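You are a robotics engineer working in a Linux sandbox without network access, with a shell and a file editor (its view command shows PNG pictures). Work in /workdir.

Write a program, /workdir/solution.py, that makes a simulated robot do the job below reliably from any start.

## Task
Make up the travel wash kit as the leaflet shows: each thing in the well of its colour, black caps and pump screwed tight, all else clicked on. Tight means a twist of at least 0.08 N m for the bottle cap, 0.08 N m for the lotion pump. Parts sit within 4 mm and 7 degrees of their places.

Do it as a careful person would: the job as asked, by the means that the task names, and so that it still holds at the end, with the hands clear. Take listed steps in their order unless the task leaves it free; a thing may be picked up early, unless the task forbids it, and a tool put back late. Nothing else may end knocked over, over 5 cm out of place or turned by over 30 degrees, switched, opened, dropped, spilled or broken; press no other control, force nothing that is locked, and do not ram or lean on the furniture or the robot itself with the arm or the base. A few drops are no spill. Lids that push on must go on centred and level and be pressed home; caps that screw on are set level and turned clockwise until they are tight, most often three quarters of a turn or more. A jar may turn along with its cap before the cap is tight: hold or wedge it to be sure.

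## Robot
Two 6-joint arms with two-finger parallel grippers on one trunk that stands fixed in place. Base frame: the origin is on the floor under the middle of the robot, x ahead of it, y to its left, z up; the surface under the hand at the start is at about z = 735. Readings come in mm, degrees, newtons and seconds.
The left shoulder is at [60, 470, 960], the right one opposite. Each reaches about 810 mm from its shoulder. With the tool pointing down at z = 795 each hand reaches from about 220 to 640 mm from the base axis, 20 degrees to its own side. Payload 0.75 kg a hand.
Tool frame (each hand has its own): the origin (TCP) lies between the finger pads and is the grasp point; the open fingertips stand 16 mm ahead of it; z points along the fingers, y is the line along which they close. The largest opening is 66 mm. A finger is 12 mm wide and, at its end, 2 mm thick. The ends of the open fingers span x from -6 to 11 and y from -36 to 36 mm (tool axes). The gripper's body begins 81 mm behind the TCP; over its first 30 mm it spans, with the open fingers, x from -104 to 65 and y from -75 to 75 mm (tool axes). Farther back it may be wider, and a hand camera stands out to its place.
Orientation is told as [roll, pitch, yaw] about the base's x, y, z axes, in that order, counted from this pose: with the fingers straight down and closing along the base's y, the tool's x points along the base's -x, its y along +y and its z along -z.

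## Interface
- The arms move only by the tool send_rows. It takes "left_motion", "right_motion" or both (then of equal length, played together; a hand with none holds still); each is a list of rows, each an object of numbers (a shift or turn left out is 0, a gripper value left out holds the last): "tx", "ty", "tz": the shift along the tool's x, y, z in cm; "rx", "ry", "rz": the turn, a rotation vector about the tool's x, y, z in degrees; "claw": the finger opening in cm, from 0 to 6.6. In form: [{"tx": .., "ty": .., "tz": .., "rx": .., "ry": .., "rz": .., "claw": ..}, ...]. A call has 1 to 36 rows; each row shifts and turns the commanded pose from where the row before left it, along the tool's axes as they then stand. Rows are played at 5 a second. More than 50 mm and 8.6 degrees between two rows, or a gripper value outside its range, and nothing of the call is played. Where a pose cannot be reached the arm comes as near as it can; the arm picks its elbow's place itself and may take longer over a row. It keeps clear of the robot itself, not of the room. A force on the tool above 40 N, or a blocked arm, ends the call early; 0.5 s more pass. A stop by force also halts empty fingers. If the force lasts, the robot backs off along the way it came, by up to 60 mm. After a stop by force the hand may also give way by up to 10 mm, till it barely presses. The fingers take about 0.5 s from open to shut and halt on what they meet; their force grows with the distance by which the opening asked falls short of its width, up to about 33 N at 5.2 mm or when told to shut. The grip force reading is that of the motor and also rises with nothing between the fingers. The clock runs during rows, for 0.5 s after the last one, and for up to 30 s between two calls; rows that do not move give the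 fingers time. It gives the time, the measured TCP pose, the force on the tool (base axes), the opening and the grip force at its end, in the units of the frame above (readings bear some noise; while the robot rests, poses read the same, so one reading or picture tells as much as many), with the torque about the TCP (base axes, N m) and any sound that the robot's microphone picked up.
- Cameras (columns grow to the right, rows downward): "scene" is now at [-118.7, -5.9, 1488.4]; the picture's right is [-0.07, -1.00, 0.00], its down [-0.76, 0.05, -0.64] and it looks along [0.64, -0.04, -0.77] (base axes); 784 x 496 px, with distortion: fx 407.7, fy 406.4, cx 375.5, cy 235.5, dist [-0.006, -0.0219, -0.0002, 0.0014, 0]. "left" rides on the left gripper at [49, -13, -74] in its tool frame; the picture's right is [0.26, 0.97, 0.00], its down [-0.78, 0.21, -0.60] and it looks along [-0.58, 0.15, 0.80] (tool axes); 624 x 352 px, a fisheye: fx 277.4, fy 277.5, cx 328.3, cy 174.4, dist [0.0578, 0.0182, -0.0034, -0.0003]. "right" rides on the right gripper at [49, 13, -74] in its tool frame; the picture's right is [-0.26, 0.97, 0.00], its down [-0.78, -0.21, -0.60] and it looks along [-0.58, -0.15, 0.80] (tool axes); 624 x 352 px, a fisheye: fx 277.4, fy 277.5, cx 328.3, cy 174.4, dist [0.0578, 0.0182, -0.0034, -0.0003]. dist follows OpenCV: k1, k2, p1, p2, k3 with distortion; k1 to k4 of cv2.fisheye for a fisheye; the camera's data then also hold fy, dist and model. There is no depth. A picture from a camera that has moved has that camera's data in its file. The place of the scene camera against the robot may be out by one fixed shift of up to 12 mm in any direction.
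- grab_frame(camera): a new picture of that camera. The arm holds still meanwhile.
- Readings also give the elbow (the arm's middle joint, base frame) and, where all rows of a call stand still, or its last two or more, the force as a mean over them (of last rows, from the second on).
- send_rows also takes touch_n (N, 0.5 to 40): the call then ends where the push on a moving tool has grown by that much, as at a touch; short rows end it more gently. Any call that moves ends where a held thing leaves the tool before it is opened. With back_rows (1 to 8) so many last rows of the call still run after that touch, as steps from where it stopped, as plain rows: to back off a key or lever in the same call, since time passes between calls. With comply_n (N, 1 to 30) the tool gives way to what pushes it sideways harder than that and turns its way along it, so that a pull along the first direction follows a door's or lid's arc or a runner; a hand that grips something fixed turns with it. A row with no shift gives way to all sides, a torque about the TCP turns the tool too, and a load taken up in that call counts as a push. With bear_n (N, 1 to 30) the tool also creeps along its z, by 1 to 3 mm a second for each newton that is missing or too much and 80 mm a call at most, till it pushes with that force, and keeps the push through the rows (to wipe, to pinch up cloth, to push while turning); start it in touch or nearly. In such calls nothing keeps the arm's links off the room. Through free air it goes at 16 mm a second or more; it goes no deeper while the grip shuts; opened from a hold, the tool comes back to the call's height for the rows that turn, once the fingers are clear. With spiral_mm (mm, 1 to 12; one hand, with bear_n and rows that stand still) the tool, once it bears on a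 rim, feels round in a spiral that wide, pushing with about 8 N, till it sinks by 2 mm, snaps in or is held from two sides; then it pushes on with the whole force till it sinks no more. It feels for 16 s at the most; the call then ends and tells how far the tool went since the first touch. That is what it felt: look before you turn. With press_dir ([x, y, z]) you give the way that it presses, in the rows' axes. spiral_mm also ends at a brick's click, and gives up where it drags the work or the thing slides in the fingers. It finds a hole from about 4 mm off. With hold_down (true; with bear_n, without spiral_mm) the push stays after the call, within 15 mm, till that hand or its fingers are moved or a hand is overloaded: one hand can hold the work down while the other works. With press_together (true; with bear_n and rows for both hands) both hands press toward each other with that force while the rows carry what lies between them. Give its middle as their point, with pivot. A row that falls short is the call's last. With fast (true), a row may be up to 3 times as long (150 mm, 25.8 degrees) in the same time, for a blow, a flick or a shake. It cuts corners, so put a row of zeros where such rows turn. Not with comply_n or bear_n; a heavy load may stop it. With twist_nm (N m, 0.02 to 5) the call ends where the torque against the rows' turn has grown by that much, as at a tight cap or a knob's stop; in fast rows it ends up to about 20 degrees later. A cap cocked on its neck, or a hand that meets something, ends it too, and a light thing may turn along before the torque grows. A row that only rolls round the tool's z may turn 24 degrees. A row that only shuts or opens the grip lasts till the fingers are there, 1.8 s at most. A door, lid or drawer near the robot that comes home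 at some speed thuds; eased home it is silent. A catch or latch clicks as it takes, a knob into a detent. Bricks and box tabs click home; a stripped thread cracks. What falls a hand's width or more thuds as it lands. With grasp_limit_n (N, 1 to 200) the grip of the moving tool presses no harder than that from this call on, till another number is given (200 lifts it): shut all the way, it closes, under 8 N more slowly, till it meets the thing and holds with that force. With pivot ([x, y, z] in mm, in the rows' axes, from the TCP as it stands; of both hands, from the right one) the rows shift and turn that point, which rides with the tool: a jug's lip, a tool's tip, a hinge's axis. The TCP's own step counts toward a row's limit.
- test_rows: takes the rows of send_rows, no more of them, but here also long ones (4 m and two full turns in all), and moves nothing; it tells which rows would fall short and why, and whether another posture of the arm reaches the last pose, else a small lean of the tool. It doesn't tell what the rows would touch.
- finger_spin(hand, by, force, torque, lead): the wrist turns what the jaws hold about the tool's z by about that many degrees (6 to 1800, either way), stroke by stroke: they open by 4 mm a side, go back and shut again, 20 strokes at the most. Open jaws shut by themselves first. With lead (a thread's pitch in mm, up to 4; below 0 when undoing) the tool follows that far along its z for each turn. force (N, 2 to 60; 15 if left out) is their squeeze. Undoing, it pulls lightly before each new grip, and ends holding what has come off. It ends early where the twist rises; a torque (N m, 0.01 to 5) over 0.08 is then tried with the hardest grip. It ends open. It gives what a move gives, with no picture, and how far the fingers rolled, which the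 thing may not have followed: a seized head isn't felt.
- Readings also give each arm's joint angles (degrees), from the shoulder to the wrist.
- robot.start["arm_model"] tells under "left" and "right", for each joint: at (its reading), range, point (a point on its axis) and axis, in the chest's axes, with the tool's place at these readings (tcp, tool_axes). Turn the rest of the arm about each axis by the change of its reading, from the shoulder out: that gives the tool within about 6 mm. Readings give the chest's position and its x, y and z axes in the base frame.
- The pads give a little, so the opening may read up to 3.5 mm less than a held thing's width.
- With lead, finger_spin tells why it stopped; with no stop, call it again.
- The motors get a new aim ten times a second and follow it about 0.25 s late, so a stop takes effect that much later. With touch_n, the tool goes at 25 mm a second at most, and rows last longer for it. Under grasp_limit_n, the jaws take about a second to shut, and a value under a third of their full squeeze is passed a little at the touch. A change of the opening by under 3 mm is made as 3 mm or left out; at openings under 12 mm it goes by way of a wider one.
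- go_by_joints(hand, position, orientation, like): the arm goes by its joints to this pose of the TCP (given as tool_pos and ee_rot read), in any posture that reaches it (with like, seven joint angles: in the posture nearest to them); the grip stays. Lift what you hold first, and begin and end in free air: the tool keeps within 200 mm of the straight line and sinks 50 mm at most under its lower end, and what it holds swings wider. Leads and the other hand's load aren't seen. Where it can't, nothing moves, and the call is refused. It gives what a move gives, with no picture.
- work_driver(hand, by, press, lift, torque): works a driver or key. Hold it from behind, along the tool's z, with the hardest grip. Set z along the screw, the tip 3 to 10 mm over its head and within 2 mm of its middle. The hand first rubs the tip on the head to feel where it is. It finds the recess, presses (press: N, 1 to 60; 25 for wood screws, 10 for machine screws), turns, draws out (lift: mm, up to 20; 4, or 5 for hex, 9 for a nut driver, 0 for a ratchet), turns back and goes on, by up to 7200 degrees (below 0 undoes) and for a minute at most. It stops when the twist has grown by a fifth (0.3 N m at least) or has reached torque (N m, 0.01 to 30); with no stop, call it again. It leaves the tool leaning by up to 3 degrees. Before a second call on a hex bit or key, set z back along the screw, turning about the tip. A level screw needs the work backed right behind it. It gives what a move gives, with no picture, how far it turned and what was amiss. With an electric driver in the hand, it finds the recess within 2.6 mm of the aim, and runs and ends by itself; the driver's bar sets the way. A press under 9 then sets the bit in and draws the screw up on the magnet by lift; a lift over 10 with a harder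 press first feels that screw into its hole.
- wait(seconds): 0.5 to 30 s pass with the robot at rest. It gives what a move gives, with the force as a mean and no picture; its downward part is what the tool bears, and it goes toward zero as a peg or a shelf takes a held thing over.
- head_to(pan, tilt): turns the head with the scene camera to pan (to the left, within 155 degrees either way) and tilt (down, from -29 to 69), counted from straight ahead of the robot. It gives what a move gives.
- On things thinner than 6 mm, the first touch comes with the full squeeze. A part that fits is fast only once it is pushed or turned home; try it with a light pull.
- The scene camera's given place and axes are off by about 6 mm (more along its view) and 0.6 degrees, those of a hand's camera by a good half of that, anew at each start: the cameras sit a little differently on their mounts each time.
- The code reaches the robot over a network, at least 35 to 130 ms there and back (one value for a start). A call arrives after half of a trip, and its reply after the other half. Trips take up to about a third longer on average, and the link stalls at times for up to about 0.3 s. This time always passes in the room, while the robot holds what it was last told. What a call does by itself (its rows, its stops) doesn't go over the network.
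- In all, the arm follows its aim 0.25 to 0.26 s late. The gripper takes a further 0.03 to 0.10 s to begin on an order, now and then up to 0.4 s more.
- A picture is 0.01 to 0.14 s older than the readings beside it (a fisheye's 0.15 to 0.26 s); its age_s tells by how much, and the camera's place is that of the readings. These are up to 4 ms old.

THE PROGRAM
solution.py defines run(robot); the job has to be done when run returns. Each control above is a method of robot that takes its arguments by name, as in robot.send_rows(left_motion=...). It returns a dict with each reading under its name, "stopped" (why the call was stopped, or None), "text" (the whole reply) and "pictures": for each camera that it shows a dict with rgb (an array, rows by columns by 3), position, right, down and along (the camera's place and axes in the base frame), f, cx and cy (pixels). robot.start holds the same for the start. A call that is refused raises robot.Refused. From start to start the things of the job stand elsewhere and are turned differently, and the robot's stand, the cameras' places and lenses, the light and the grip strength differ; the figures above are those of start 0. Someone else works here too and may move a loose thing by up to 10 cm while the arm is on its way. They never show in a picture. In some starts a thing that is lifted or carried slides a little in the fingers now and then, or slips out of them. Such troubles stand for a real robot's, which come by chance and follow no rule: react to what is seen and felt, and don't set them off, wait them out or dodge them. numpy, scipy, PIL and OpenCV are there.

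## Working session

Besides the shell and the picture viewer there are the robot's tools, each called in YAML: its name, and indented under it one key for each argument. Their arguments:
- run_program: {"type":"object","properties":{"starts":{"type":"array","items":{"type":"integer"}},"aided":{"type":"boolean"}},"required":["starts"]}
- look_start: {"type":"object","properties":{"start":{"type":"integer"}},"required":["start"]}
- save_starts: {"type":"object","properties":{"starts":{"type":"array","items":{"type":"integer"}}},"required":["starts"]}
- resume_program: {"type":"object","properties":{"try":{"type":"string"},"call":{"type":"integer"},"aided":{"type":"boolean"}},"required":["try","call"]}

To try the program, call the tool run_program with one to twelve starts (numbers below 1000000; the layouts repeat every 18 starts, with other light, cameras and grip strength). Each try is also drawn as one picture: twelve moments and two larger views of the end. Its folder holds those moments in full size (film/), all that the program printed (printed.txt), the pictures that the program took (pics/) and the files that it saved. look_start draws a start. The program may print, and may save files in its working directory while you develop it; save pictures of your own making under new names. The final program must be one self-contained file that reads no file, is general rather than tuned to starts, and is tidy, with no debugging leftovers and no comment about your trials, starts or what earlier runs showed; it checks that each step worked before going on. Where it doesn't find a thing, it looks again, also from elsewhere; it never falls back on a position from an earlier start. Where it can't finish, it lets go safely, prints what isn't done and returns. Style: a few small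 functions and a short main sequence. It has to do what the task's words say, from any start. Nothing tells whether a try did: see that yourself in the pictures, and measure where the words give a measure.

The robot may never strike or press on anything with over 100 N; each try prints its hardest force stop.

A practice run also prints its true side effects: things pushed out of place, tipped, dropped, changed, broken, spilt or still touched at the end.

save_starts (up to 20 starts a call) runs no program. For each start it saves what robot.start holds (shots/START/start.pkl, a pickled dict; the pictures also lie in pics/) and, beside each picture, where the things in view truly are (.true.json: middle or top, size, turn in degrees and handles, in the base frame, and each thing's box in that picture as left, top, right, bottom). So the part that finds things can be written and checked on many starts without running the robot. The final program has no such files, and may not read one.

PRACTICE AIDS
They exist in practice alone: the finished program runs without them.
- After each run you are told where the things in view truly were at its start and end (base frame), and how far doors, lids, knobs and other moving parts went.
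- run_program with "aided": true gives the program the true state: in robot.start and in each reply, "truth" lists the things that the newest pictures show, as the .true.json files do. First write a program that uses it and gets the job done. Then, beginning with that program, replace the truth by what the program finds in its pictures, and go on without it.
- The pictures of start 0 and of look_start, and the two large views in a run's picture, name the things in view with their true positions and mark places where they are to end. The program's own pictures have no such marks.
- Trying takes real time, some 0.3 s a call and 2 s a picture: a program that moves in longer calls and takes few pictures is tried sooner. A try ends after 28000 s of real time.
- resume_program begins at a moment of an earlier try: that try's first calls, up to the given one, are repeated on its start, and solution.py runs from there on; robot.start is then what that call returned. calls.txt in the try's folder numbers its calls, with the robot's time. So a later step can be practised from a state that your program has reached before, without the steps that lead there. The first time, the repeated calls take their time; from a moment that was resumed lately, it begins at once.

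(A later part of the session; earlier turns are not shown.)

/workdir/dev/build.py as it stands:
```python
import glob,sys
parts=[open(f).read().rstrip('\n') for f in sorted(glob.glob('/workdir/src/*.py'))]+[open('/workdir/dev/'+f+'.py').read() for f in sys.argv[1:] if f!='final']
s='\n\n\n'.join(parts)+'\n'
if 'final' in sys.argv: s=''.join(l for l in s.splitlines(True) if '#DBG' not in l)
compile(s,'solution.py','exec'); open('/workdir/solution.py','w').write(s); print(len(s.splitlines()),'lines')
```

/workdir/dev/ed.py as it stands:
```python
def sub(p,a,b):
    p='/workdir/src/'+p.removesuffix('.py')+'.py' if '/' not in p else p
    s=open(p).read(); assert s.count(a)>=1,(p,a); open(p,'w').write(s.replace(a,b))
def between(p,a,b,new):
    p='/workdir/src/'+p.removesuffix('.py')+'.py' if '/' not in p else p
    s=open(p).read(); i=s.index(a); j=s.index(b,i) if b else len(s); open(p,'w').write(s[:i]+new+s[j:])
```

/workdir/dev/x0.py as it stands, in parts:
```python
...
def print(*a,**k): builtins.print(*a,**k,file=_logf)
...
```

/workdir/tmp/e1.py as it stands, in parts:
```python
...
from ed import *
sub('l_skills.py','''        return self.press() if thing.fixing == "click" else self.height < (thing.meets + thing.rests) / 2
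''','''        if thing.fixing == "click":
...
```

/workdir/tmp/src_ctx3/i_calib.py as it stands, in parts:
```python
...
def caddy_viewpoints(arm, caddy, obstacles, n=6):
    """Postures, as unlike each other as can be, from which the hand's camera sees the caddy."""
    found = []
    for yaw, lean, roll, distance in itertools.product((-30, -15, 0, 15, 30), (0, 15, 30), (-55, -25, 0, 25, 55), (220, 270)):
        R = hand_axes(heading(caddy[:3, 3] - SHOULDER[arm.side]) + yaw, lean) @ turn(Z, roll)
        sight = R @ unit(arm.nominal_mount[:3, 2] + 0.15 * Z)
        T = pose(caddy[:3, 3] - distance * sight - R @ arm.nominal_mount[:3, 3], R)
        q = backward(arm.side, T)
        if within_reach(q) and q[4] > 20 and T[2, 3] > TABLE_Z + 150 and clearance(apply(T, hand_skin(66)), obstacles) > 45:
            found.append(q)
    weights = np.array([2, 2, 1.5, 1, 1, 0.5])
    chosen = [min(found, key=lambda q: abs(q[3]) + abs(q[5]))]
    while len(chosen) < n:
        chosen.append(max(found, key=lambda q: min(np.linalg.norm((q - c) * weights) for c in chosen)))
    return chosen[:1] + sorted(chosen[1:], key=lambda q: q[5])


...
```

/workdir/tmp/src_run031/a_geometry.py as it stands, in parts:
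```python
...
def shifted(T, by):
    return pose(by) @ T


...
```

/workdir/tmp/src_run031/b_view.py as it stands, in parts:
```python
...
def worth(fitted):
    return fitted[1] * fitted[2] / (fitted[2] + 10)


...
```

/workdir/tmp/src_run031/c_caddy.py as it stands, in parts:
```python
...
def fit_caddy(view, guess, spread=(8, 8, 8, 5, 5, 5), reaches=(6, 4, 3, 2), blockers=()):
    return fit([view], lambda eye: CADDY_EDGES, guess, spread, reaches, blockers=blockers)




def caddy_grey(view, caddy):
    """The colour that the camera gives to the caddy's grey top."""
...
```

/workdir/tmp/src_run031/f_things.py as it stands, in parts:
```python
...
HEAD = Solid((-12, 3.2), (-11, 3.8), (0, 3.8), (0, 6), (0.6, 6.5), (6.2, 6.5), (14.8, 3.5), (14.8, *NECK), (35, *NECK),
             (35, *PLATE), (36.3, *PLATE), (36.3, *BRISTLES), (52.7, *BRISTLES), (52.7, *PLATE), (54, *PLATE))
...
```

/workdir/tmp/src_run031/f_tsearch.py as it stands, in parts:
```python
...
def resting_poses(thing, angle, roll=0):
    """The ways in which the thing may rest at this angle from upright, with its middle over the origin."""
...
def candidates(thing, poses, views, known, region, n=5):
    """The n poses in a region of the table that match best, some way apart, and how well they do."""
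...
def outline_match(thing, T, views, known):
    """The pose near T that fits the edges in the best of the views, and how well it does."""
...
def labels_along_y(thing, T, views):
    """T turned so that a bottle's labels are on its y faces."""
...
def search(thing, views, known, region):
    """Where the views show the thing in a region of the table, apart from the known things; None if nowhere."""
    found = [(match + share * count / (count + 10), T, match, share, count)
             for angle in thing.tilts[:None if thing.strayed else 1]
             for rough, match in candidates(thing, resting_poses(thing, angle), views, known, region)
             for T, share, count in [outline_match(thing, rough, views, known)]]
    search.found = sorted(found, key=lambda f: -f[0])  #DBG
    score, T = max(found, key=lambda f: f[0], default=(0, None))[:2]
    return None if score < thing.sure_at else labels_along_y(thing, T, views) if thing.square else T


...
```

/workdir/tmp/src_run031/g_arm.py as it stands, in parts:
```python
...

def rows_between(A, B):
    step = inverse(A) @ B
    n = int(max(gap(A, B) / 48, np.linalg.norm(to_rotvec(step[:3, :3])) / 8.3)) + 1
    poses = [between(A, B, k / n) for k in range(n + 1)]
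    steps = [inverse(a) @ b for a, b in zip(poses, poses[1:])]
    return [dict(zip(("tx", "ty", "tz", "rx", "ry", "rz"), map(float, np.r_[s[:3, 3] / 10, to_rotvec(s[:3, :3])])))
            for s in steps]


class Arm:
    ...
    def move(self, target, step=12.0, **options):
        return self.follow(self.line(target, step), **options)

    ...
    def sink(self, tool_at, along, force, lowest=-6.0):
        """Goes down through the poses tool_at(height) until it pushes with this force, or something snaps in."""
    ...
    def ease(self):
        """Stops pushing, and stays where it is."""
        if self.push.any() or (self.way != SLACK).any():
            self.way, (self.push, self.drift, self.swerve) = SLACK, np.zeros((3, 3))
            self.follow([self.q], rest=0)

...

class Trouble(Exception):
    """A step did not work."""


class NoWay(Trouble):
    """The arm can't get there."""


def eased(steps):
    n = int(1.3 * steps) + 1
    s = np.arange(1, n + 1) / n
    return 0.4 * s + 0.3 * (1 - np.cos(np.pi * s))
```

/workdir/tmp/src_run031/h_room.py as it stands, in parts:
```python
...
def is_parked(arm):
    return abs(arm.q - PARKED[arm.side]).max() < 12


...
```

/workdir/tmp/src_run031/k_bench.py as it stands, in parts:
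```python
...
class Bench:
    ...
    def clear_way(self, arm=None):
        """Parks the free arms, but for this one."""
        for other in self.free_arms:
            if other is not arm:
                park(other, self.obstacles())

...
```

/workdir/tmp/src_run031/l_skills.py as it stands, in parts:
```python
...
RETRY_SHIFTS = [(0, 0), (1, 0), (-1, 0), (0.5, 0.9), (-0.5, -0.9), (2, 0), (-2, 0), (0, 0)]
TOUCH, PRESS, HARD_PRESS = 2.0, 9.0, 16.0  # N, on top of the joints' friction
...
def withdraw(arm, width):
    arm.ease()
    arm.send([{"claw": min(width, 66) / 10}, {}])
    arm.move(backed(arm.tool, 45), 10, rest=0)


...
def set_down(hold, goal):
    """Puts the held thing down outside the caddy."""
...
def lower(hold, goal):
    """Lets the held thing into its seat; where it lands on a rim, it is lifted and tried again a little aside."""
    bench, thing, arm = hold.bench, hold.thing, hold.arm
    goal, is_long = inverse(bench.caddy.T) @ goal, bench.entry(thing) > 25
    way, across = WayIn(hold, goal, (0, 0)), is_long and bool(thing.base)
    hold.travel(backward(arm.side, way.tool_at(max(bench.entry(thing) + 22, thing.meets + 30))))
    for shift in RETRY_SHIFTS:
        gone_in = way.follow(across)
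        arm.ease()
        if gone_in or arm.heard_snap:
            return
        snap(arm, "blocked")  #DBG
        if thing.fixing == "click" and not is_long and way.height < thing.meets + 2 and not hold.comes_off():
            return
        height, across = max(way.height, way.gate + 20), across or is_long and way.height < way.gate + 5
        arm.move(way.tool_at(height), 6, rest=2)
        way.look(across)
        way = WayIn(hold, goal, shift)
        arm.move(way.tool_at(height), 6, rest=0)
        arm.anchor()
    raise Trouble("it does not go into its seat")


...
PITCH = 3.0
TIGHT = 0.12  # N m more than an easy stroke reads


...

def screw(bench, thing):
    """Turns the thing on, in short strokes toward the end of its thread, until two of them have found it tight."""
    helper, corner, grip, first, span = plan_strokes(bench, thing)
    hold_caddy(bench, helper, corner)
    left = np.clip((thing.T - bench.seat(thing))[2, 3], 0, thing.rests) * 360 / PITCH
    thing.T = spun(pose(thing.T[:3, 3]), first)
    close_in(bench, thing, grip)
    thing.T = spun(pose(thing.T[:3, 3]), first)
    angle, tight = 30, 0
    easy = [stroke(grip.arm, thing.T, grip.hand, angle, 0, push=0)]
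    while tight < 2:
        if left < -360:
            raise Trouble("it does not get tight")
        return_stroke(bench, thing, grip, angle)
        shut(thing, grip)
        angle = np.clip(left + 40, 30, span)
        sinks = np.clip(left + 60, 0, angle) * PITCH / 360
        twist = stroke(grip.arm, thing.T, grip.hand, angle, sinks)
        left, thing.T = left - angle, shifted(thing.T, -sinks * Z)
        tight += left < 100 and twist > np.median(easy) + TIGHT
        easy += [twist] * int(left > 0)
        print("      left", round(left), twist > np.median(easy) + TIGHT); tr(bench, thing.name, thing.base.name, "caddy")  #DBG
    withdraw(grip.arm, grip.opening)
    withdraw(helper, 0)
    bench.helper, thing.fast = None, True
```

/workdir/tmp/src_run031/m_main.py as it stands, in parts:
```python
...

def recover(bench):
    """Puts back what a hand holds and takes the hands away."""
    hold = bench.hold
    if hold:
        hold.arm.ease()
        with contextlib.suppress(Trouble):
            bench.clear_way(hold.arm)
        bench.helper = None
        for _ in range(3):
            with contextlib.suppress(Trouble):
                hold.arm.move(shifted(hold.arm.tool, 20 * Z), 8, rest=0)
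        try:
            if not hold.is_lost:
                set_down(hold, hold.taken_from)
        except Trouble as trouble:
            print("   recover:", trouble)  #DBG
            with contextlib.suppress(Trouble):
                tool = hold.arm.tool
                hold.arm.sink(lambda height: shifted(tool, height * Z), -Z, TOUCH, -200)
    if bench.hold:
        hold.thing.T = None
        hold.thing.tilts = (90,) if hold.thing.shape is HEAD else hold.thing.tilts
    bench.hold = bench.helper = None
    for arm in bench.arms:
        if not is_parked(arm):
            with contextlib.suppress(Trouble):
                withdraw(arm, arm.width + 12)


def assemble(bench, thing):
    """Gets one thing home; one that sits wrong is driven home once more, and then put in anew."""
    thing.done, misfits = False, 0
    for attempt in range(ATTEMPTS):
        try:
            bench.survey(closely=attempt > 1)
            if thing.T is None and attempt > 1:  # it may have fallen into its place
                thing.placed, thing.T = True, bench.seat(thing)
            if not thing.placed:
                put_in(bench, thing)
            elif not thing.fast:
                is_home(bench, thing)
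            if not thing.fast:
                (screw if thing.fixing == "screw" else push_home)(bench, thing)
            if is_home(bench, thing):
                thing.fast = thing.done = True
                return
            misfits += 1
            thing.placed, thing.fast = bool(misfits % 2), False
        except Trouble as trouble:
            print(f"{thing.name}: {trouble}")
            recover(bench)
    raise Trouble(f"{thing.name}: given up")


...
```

View /workdir/tmp/m.png

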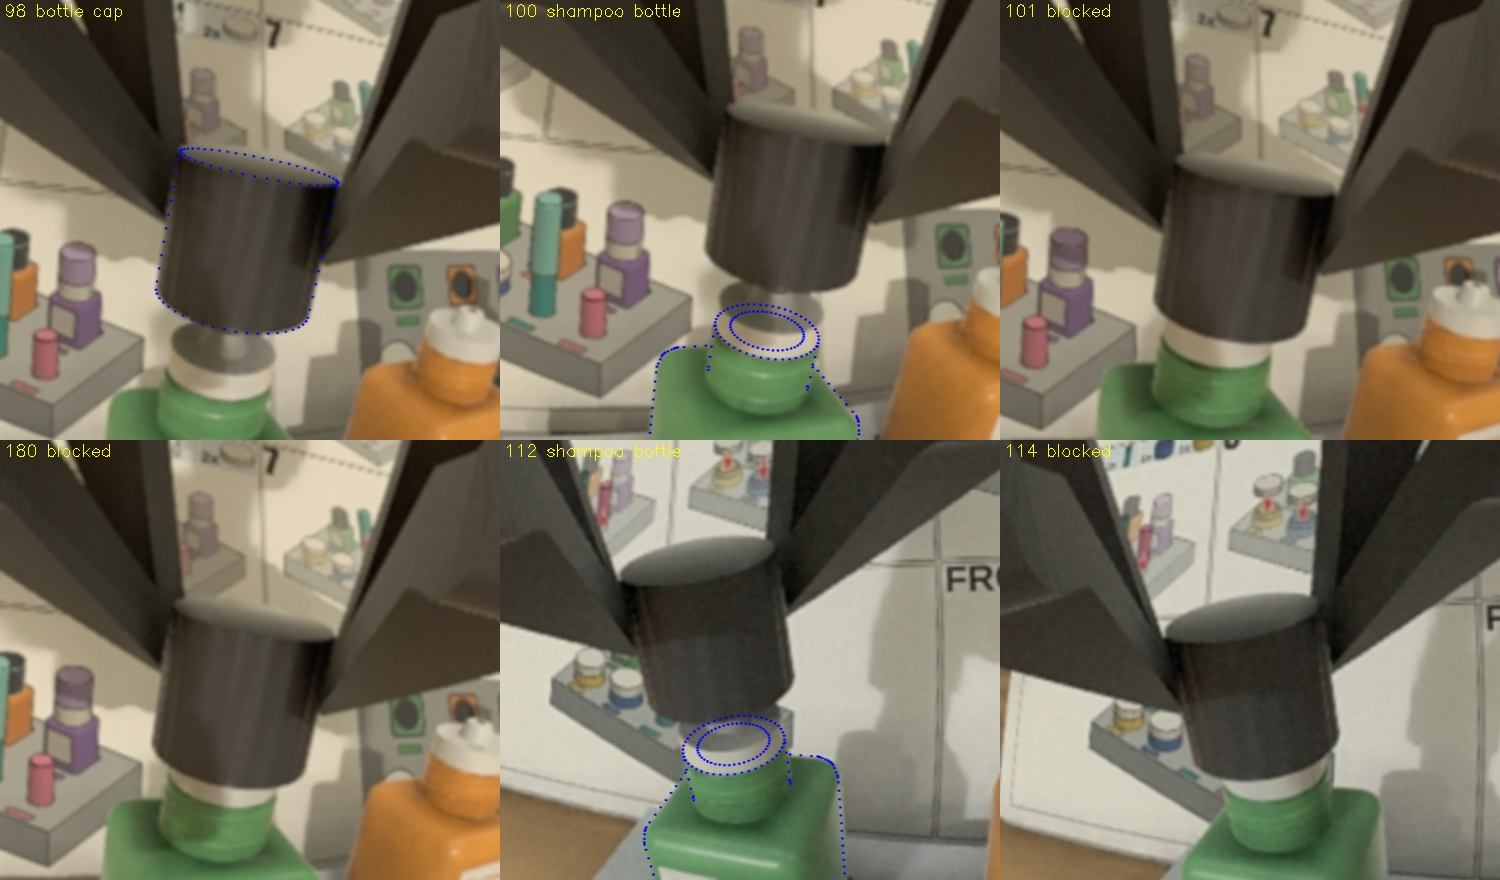

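```bash
cd /workdir && cat dev/ed.py && python3 - <<'P'
import sys; sys.path.insert(0,'dev')
from ed import *
sub('l_skills','''    for shift in RETRY_SHIFTS:
        gone_in''','''    for retries, shift in enumerate(RETRY_SHIFTS):
        gone_in''')
sub('l_skills','''        height, across = max(way.height, way.gate + 20), across or is_long and way.height < way.gate + 5
''','''        across |= (is_long or retries > 0) and way.height < way.gate + 5
        height = max(way.height, way.gate + 20)
''')
sub('l_skills','''TIGHT = 0.12  # N m more than an easy stroke reads
''','''TIGHT = 0.08  # N m
''')
sub('l_skills','''def screw(bench, thing):
    """Turns the thing on, in short strokes toward the end of its thread, until two of them have found it tight."""
''','''def sign_of_tightness(twist, easy_twists):
    """How surely, from 0 to 1, a stroke's twist shows the thread tight, in spite of the joints' friction."""
    return np.interp((twist - np.median(easy_twists)) / TIGHT, (1, 1.5, 4), (0, 0.5, 1))


def screw(bench, thing):
    """Turns the thing on, in short strokes toward the end of its thread, until their twist leaves no doubt that it is tight."""
''')
sub('l_skills','''    angle, tight = 30, 0
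''','''    angle, tight = 30, 0.0
''')
sub('l_skills','while tight < 2:','while tight < 1:')
sub('l_skills','''        tight += left < 100 and twist > np.median(easy) + TIGHT
        easy += [twist] * int(left > 0)
        print("      left", round(left), twist > np.median(easy) + TIGHT); tr''','''        if left < 100:
            tight += sign_of_tightness(twist, easy)
        if left > 0:
            easy.append(twist)
        print("      left", round(left), twist > np.median(easy) + TIGHT, round(tight, 2)); tr''')
sub('f_tsearch','''    found = [(match + share * count / (count + 10), T, match, share, count)
             for angle in thing.tilts[:None if thing.strayed else 1]
             for rough, match in candidates(thing, resting_poses(thing, angle), views, known, region)
             for T, share, count in [outline_match(thing, rough, views, known)]]
    search.found = sorted(found, key=lambda f: -f[0])  #DBG
    score, T = max(found, key=lambda f: f[0], default=(0, None))[:2]
    return None if score < thing.sure_at else labels_along_y(thing, T, views) if thing.square else T
''','''    found = []
    for angle in thing.tilts if thing.strayed else thing.tilts[:1]:
        for rough, match in candidates(thing, resting_poses(thing, angle), views, known, region):
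            fitted = outline_match(thing, rough, views, known)
            found.append((match + worth(fitted), fitted[0]))
    search.found = sorted(found, key=lambda f: -f[0])  #DBG
    score, T = max(found, key=lambda f: f[0], default=(0, None))
    if score < thing.sure_at:
        return None
    return labels_along_y(thing, T, views) if thing.square else T
''')
sub('c_caddy','''blockers=blockers)




def''','''blockers=blockers)


def''')
sub('g_arm','''class Trouble(Exception):
    """A step did not work."""


class NoWay(Trouble):
    """The arm can't get there."""


def eased(steps):
    n = int(1.3 * steps) + 1
    s = np.arange(1, n + 1) / n
    return 0.4 * s + 0.3 * (1 - np.cos(np.pi * s))
''','')
sub('g_arm','''def rows_between(A, B):
''','''class Trouble(Exception):
    """A step did not work."""


class NoWay(Trouble):
    """The arm can't get there."""


def eased(steps):
    """Shares of a way that is so many full steps long, with a gentle start and end."""
    n = int(1.3 * steps) + 1
    s = np.arange(1, n + 1) / n
    return 0.4 * s + 0.3 * (1 - np.cos(np.pi * s))


def rows_between(A, B):
''')
between('m_main','def recover(bench):','def assemble(bench, thing):','''def put_back(bench, hold):
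    """Sets the held thing down where it was taken, or else lowers it onto what is under it."""
    arm = hold.arm
    arm.ease()
    with contextlib.suppress(Trouble):
        bench.clear_way(arm)
    bench.helper = None
    for _ in range(3):
        with contextlib.suppress(Trouble):
            arm.move(shifted(arm.tool, 20 * Z), 8, rest=0)
    try:
        if not hold.is_lost:
            set_down(hold, hold.taken_from)
    except Trouble:
        tool = arm.tool
        with contextlib.suppress(Trouble):
            arm.sink(lambda height: shifted(tool, height * Z), -Z, TOUCH, -200)


def recover(bench):
    """Frees the hands after a step that did not work, and draws them back."""
    if bench.hold:
        put_back(bench, bench.hold)
    if bench.hold:  # it was not set down as planned, so it has to be looked for
        lost = bench.hold.thing
        lost.T, lost.tilts = None, (90,) if lost.shape is HEAD else lost.tilts
    bench.hold = bench.helper = None
    for arm in bench.arms:
        if not is_parked(arm):
            with contextlib.suppress(Trouble):
                withdraw(arm, arm.width + 12)


''')
P
sed -n '/^def put_back/,$p' src/m_main.py | tail -62; grep -l "REFUSED\|Traceback" runs/03*/log.txt
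```

```text
def sub(p,a,b):
    p='/workdir/src/'+p.removesuffix('.py')+'.py' if '/' not in p else p
    s=open(p).read(); assert s.count(a)>=1,(p,a); open(p,'w').write(s.replace(a,b))
def between(p,a,b,new):
    p='/workdir/src/'+p.removesuffix('.py')+'.py' if '/' not in p else p
    s=open(p).read(); i=s.index(a); j=s.index(b,i) if b else len(s); open(p,'w').write(s[:i]+new+s[j:])
            arm.move(shifted(arm.tool, 20 * Z), 8, rest=0)
    try:
        if not hold.is_lost:
            set_down(hold, hold.taken_from)
    except Trouble:
        tool = arm.tool
        with contextlib.suppress(Trouble):
            arm.sink(lambda height: shifted(tool, height * Z), -Z, TOUCH, -200)


def recover(bench):
    """Frees the hands after a step that did not work, and draws them back."""
    if bench.hold:
        put_back(bench, bench.hold)
    if bench.hold:  # it was not set down as planned, so it has to be looked for
        lost = bench.hold.thing
        lost.T, lost.tilts = None, (90,) if lost.shape is HEAD else lost.tilts
    bench.hold = bench.helper = None
    for arm in bench.arms:
        if not is_parked(arm):
            with contextlib.suppress(Trouble):
                withdraw(arm, arm.width + 12)


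def assemble(bench, thing):
    """Gets one thing home; one that sits wrong is driven home once more, and then put in anew."""
    thing.done, misfits = False, 0
    for attempt in range(ATTEMPTS):
        try:
            bench.survey(closely=attempt > 1)
            if thing.T is None and attempt > 1:  # it may have fallen into its place
                thing.placed, thing.T = True, bench.seat(thing)
            if not thing.placed:
                put_in(bench, thing)
            elif not thing.fast:
                is_home(bench, thing)
            if not thing.fast:
                (screw if thing.fixing == "screw" else push_home)(bench, thing)
            if is_home(bench, thing):
                thing.fast = thing.done = True
                return
            misfits += 1
            thing.placed, thing.fast = bool(misfits % 2), False
        except Trouble as trouble:
            print(f"{thing.name}: {trouble}")
            recover(bench)
    raise Trouble(f"{thing.name}: given up")


def run(robot):
    bench = Bench(robot)
    try:
        bench.set_up()
        for thing in bench.things + bench.uppermost:  # those are checked once more at the end
            assemble(bench, thing)
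    except (Trouble, robot.Refused) as trouble:
        print(trouble)
        recover(bench)
    with contextlib.suppress(Trouble):
        bench.clear_way()
    undone = [thing.name for thing in bench.things if not thing.done]
    print("Not done: " + ", ".join(undone) if undone else "The kit is made up.")
runs/030_start76/log.txt
runs/030_start81/log.txt
runs/030_start87/log.txt
runs/030_start91/log.txt
```

```bash
cd /workdir && for s in 76 81 87 91; do grep -A14 "REFUSED\|Traceback" runs/030_start$s/log.txt | grep -E "Error|REFUSED|, in " | head -8 | cut -c1-200; echo; done; grep -h -o "TEXT [0-9]* .*" runs/031_*/log.txt | cut -d' ' -f3- | sed 's/[0-9.-]\+/N/g' | sort | uniq -c | sort -rn | cut -c1-240 | head -20
```

```text
  File "solution.py", line 2113, in whole
  File "solution.py", line 2090, in assemble
  File "solution.py", line 1993, in assemble
  File "solution.py", line 1935, in put_in
  File "solution.py", line 1767, in lower
  File "solution.py", line 1993, in assemble
  File "solution.py", line 1935, in put_in
  File "solution.py", line 1767, in lower

  File "solution.py", line 2113, in whole
  File "solution.py", line 2090, in assemble
  File "solution.py", line 1993, in assemble
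  File "solution.py", line 1922, in put_in
  File "solution.py", line 1881, in find_attitude

  File "solution.py", line 2113, in whole
  File "solution.py", line 2090, in assemble
  File "solution.py", line 1993, in assemble
  File "solution.py", line 1935, in put_in
  File "solution.py", line 1767, in lower
  File "solution.py", line 2113, in whole
  File "solution.py", line 2090, in assemble
  File "solution.py", line 1991, in assemble

  File "solution.py", line 2113, in whole
  File "solution.py", line 2090, in assemble
  File "solution.py", line 1993, in assemble
  File "solution.py", line 1929, in put_in
  File "solution.py", line 1658, in take

     84 heard: snap
      2 stopped in row N (right hand): the held thing left the tool; the commanded pose is now the measured one
```

```bash
cd /workdir && python3 dev/build.py final && cat > dev/lint.py <<'P'
import ast,builtins,collections,symtable
s=open('/workdir/solution.py').read(); t=ast.parse(s)
loads=collections.Counter(n.id for n in ast.walk(t) if isinstance(n,ast.Name) and isinstance(n.ctx,ast.Load))
attrs=collections.Counter(n.attr for n in ast.walk(t) if isinstance(n,ast.Attribute) and isinstance(n.ctx,ast.Load))
top=symtable.symtable(s,'s','exec'); G={x.get_name() for x in top.get_symbols() if x.is_assigned() or x.is_imported() or x.is_namespace()}
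print('unused globals',[g for g in G if not loads[g]])
def walk(tb,path):
    for x in tb.get_symbols():
        if x.is_global() and x.get_name() not in G and not hasattr(builtins,x.get_name()): print('UNDEFINED',path,x.get_name())
    for c in tb.get_children(): walk(c,path+[c.get_name()])
walk(top,[])
for f in ast.walk(t):
    if isinstance(f,ast.FunctionDef):
        L={n.id for n in ast.walk(f) if isinstance(n,ast.Name) and isinstance(n.ctx,ast.Load)}
        S={n.id for n in ast.walk(f) if isinstance(n,ast.Name) and isinstance(n.ctx,ast.Store)}|{a.arg for a in f.args.args}|{h.name for h in ast.walk(f) if isinstance(h,ast.ExceptHandler) and h.name}
        if S-L-{'_','self'}: print('unused in',f.name,S-L-{'_','self'})
    if isinstance(f,ast.ClassDef):
        for m in f.body:
            name=m.name if isinstance(m,ast.FunctionDef) else m.target.id if isinstance(m,ast.AnnAssign) else None
            if name and not attrs[name] and not name.startswith('__'): print('unused member',f.name,name)
print('attrs only stored',{n.attr for n in ast.walk(t) if isinstance(n,ast.Attribute) and isinstance(n.ctx,ast.Store)}-set(attrs))
print('longest functions',sorted(((f.end_lineno-f.lineno+1,f.name) for f in ast.walk(t) if isinstance(f,ast.FunctionDef)),reverse=True)[:8])
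print('lines >120:',sum(len(l)>120 for l in s.splitlines()),'>130:',sum(len(l)>130 for l in s.splitlines()))
P
python3 dev/lint.py; grep -n "print(" solution.py; awk 'length>125{print FILENAME": "FNR": "$0}' src/*.py | grep -v DBG
```

```text
2031 lines
unused globals []
attrs only stored {'bore', 'size'}
longest functions [(33, 'fit'), (32, 'travel'), (27, 'find_edges'), (26, 'screw'), (23, 'assemble'), (22, 'put_in'), (21, 'lower'), (21, 'kit')]
lines >120: 51 >130: 18
2014:            print(f"{thing.name}: {trouble}")
2026:        print(trouble)
2031:    print("Not done: " + ", ".join(undone) if undone else "The kit is made up.")
src/f_things.py: 90:     nozzles = [Thing("bottle nozzle", NOZZLE, "white", [(19.4, 8.5)], b, 70.5, "click", 7.5, 7, pushed=(10.5, 12.8), tilts=(0, 66, 90, 150))
src/f_things.py: 93:     caps = [Thing("bottle cap", cylinder(13.9, 24.8), "black", [(28, 10), (28, 15)], b, 66, "screw", 16.5, 7) for b in (shampoo, conditioner)]
src/f_things.py: 97:     tube = Thing("brush cover", TUBE, "teal", [(22, 30), (22, 50), (22, 12)], head, -5.7, "click", 61, 7, play=2.4, tilts=(90, 0))
src/f_things.py: 103:     return [Thing("neighbour's", shape, colour, sure_at=0.55) for shape, colour in 3 * [(tube, "beige")] + 3 * [(disc, "grey")]]
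src/f_tsearch.py: 14:     return [pose((TABLE_Z + height) * Z, turn(Z, yaw) @ R) @ pose(-shape.middle) for yaw in range(0, 360 if angle % 180 else 1, 15)]
src/f_tsearch.py: 66:     T, share, count = fit(views, outline, frame, spread, reaches, colour, blockers, None if start is None else start @ inverse(inner))
src/f_tsearch.py: 73:     return fit_thing(thing, views, prior, (8, 8, 1.5, lean, lean, yaw), reaches, pose(apply(prior, thing.shape.middle)), **options)
src/f_tsearch.py: 77:     return sorted(views, key=lambda v: np.linalg.norm(v.eye - points.mean(0)) / v.focal[0] / (v.sees(points).mean() ** 3 + 1e-3))[:n]
src/f_tsearch.py: 84:         return best_fit(fit(views, stand_outline, spun(T, yaw), (4, 4, 1, 0, 0, 4), (5, 3, 2), blockers=known) for yaw in range(-126, -53, 8))
src/f_tsearch.py: 127:     match = np.array([cv2.matchTemplate(sample(paper, view.pixels(apply(pose([x, 0, TABLE_Z], turn(Y, -60)), sheet))), board, cv2.TM_CCORR)[0]
src/f_tsearch.py: 130:     places = [np.unravel_index((match - ~where).argmax(), match.shape) for where in (abs(y - caddy[1, 3]) < 200, y > caddy[1, 3] + 450)]
src/g_arm.py: 44:         self.drift, self.swerve = np.zeros(3), np.zeros(3)  # by how much it misses its aim in free air, and more when sinking
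src/h_room.py: 9:     [lattice(np.array([-2, 10]) + s * np.array([-17, 10]), (5 * s, 2 + 22 * s), (17 - 52 * s,) * 2, 9) for s in np.linspace(0, 1, 8)]
src/h_room.py: 65:         return np.minimum(hand_room(tools, max(arm.width, width or 0), obstacles, 26.0), clearances(tools, load[None], obstacles, 26.0))
src/h_room.py: 75:     for rise, share in ((0, 0), (0, 0.15), (0, 0.3), (50, 0.15), (50, 0.5), (100, 0.2), (100, 0.6), (160, 0.3), (160, 1), (0, 1)):
src/h_room.py: 106:     """Postures from which the hand's camera looks down at the point, each with its line of sight and how many things are in it."""
src/j_plan.py: 73:     bare = (sample(bench.scene.likeness["bare"], bench.scene.pixels(TABLE + TABLE_Z * Z)) > 0.5) & bench.ours & (TABLE[..., 1] > -340)
src/j_plan.py: 86:     takes, puts = grip_costs(thing, grips, thing.T, 50, obstacles), grip_costs(thing, grips, bench.seat(thing), rise, obstacles)
src/j_plan.py: 155:                for merit, *strokes in stroke_options(arm, thing, bench.obstacles(thing) + arm_at(helper.side, tool, 0)) if merit]
src/k_bench.py: 51:         return max([self.caddy.T[2, 3]] + [top[2] for top in tops if np.linalg.norm(top[:2] - seat[:2]) < 15]) - seat[2] - thing.shape.low
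src/k_bench.py: 60:         options = [(min(np.linalg.norm(sight - unit(wanted)) for wanted in sights) + 0.8 * hiding + farther / 300 + 0.1 * is_parked(arm)
src/k_bench.py: 120:         """Follows the caddy and finds the loose things that are no longer where they were, if need be with the hands' cameras."""
src/k_bench.py: 147:             blockers = [replace(t, T=guess @ inverse(self.caddy.T) @ t.T) if t.placed else t for t in self.blockers(self.caddy)]
src/k_bench.py: 185:         spread = (0.3, 0.3, 0.2, 0.7, 0.7, 3 * (thing.shape is HEAD)) if thing.base else (0.6, 0.6, 0.2, lean, lean, thing.square)
src/l_skills.py: 9:     poses = np.array([shifted(tool @ pose([0, aside, -65]), up * Z) for aside in sides for up in (10, 30, 50)] + [backed(tool, 55)])
src/l_skills.py: 23:     fitted = best_fit((fit_from(T, *way) for way in ((reach, None), (reach, thing.colour), (5, None)) for T in starts), CERTAIN)
src/l_skills.py: 91:         if stayed < CERTAIN - 0.05 and self.bench.see(thing, views, T, np.maximum(spread, (2, 0, 6, 0, 5, 0)), pinch, slid, max(stayed + 0.08, FOUND)):
src/l_skills.py: 179:         point = apply(self.bench.seat(self.thing), height * Z + self.tip) + np.clip(height - self.gate, 0, 16) * (self.slant - Z)
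src/l_skills.py: 323:     """Turns the thing on, in short strokes toward the end of its thread, until their twist leaves no doubt that it is tight."""
src/m_main.py: 15:     poses = [shifted(T, spot) for angle, roll in itertools.product(thing.tilts, rolls) for T in resting_poses(thing, angle, roll)[::2]]
```

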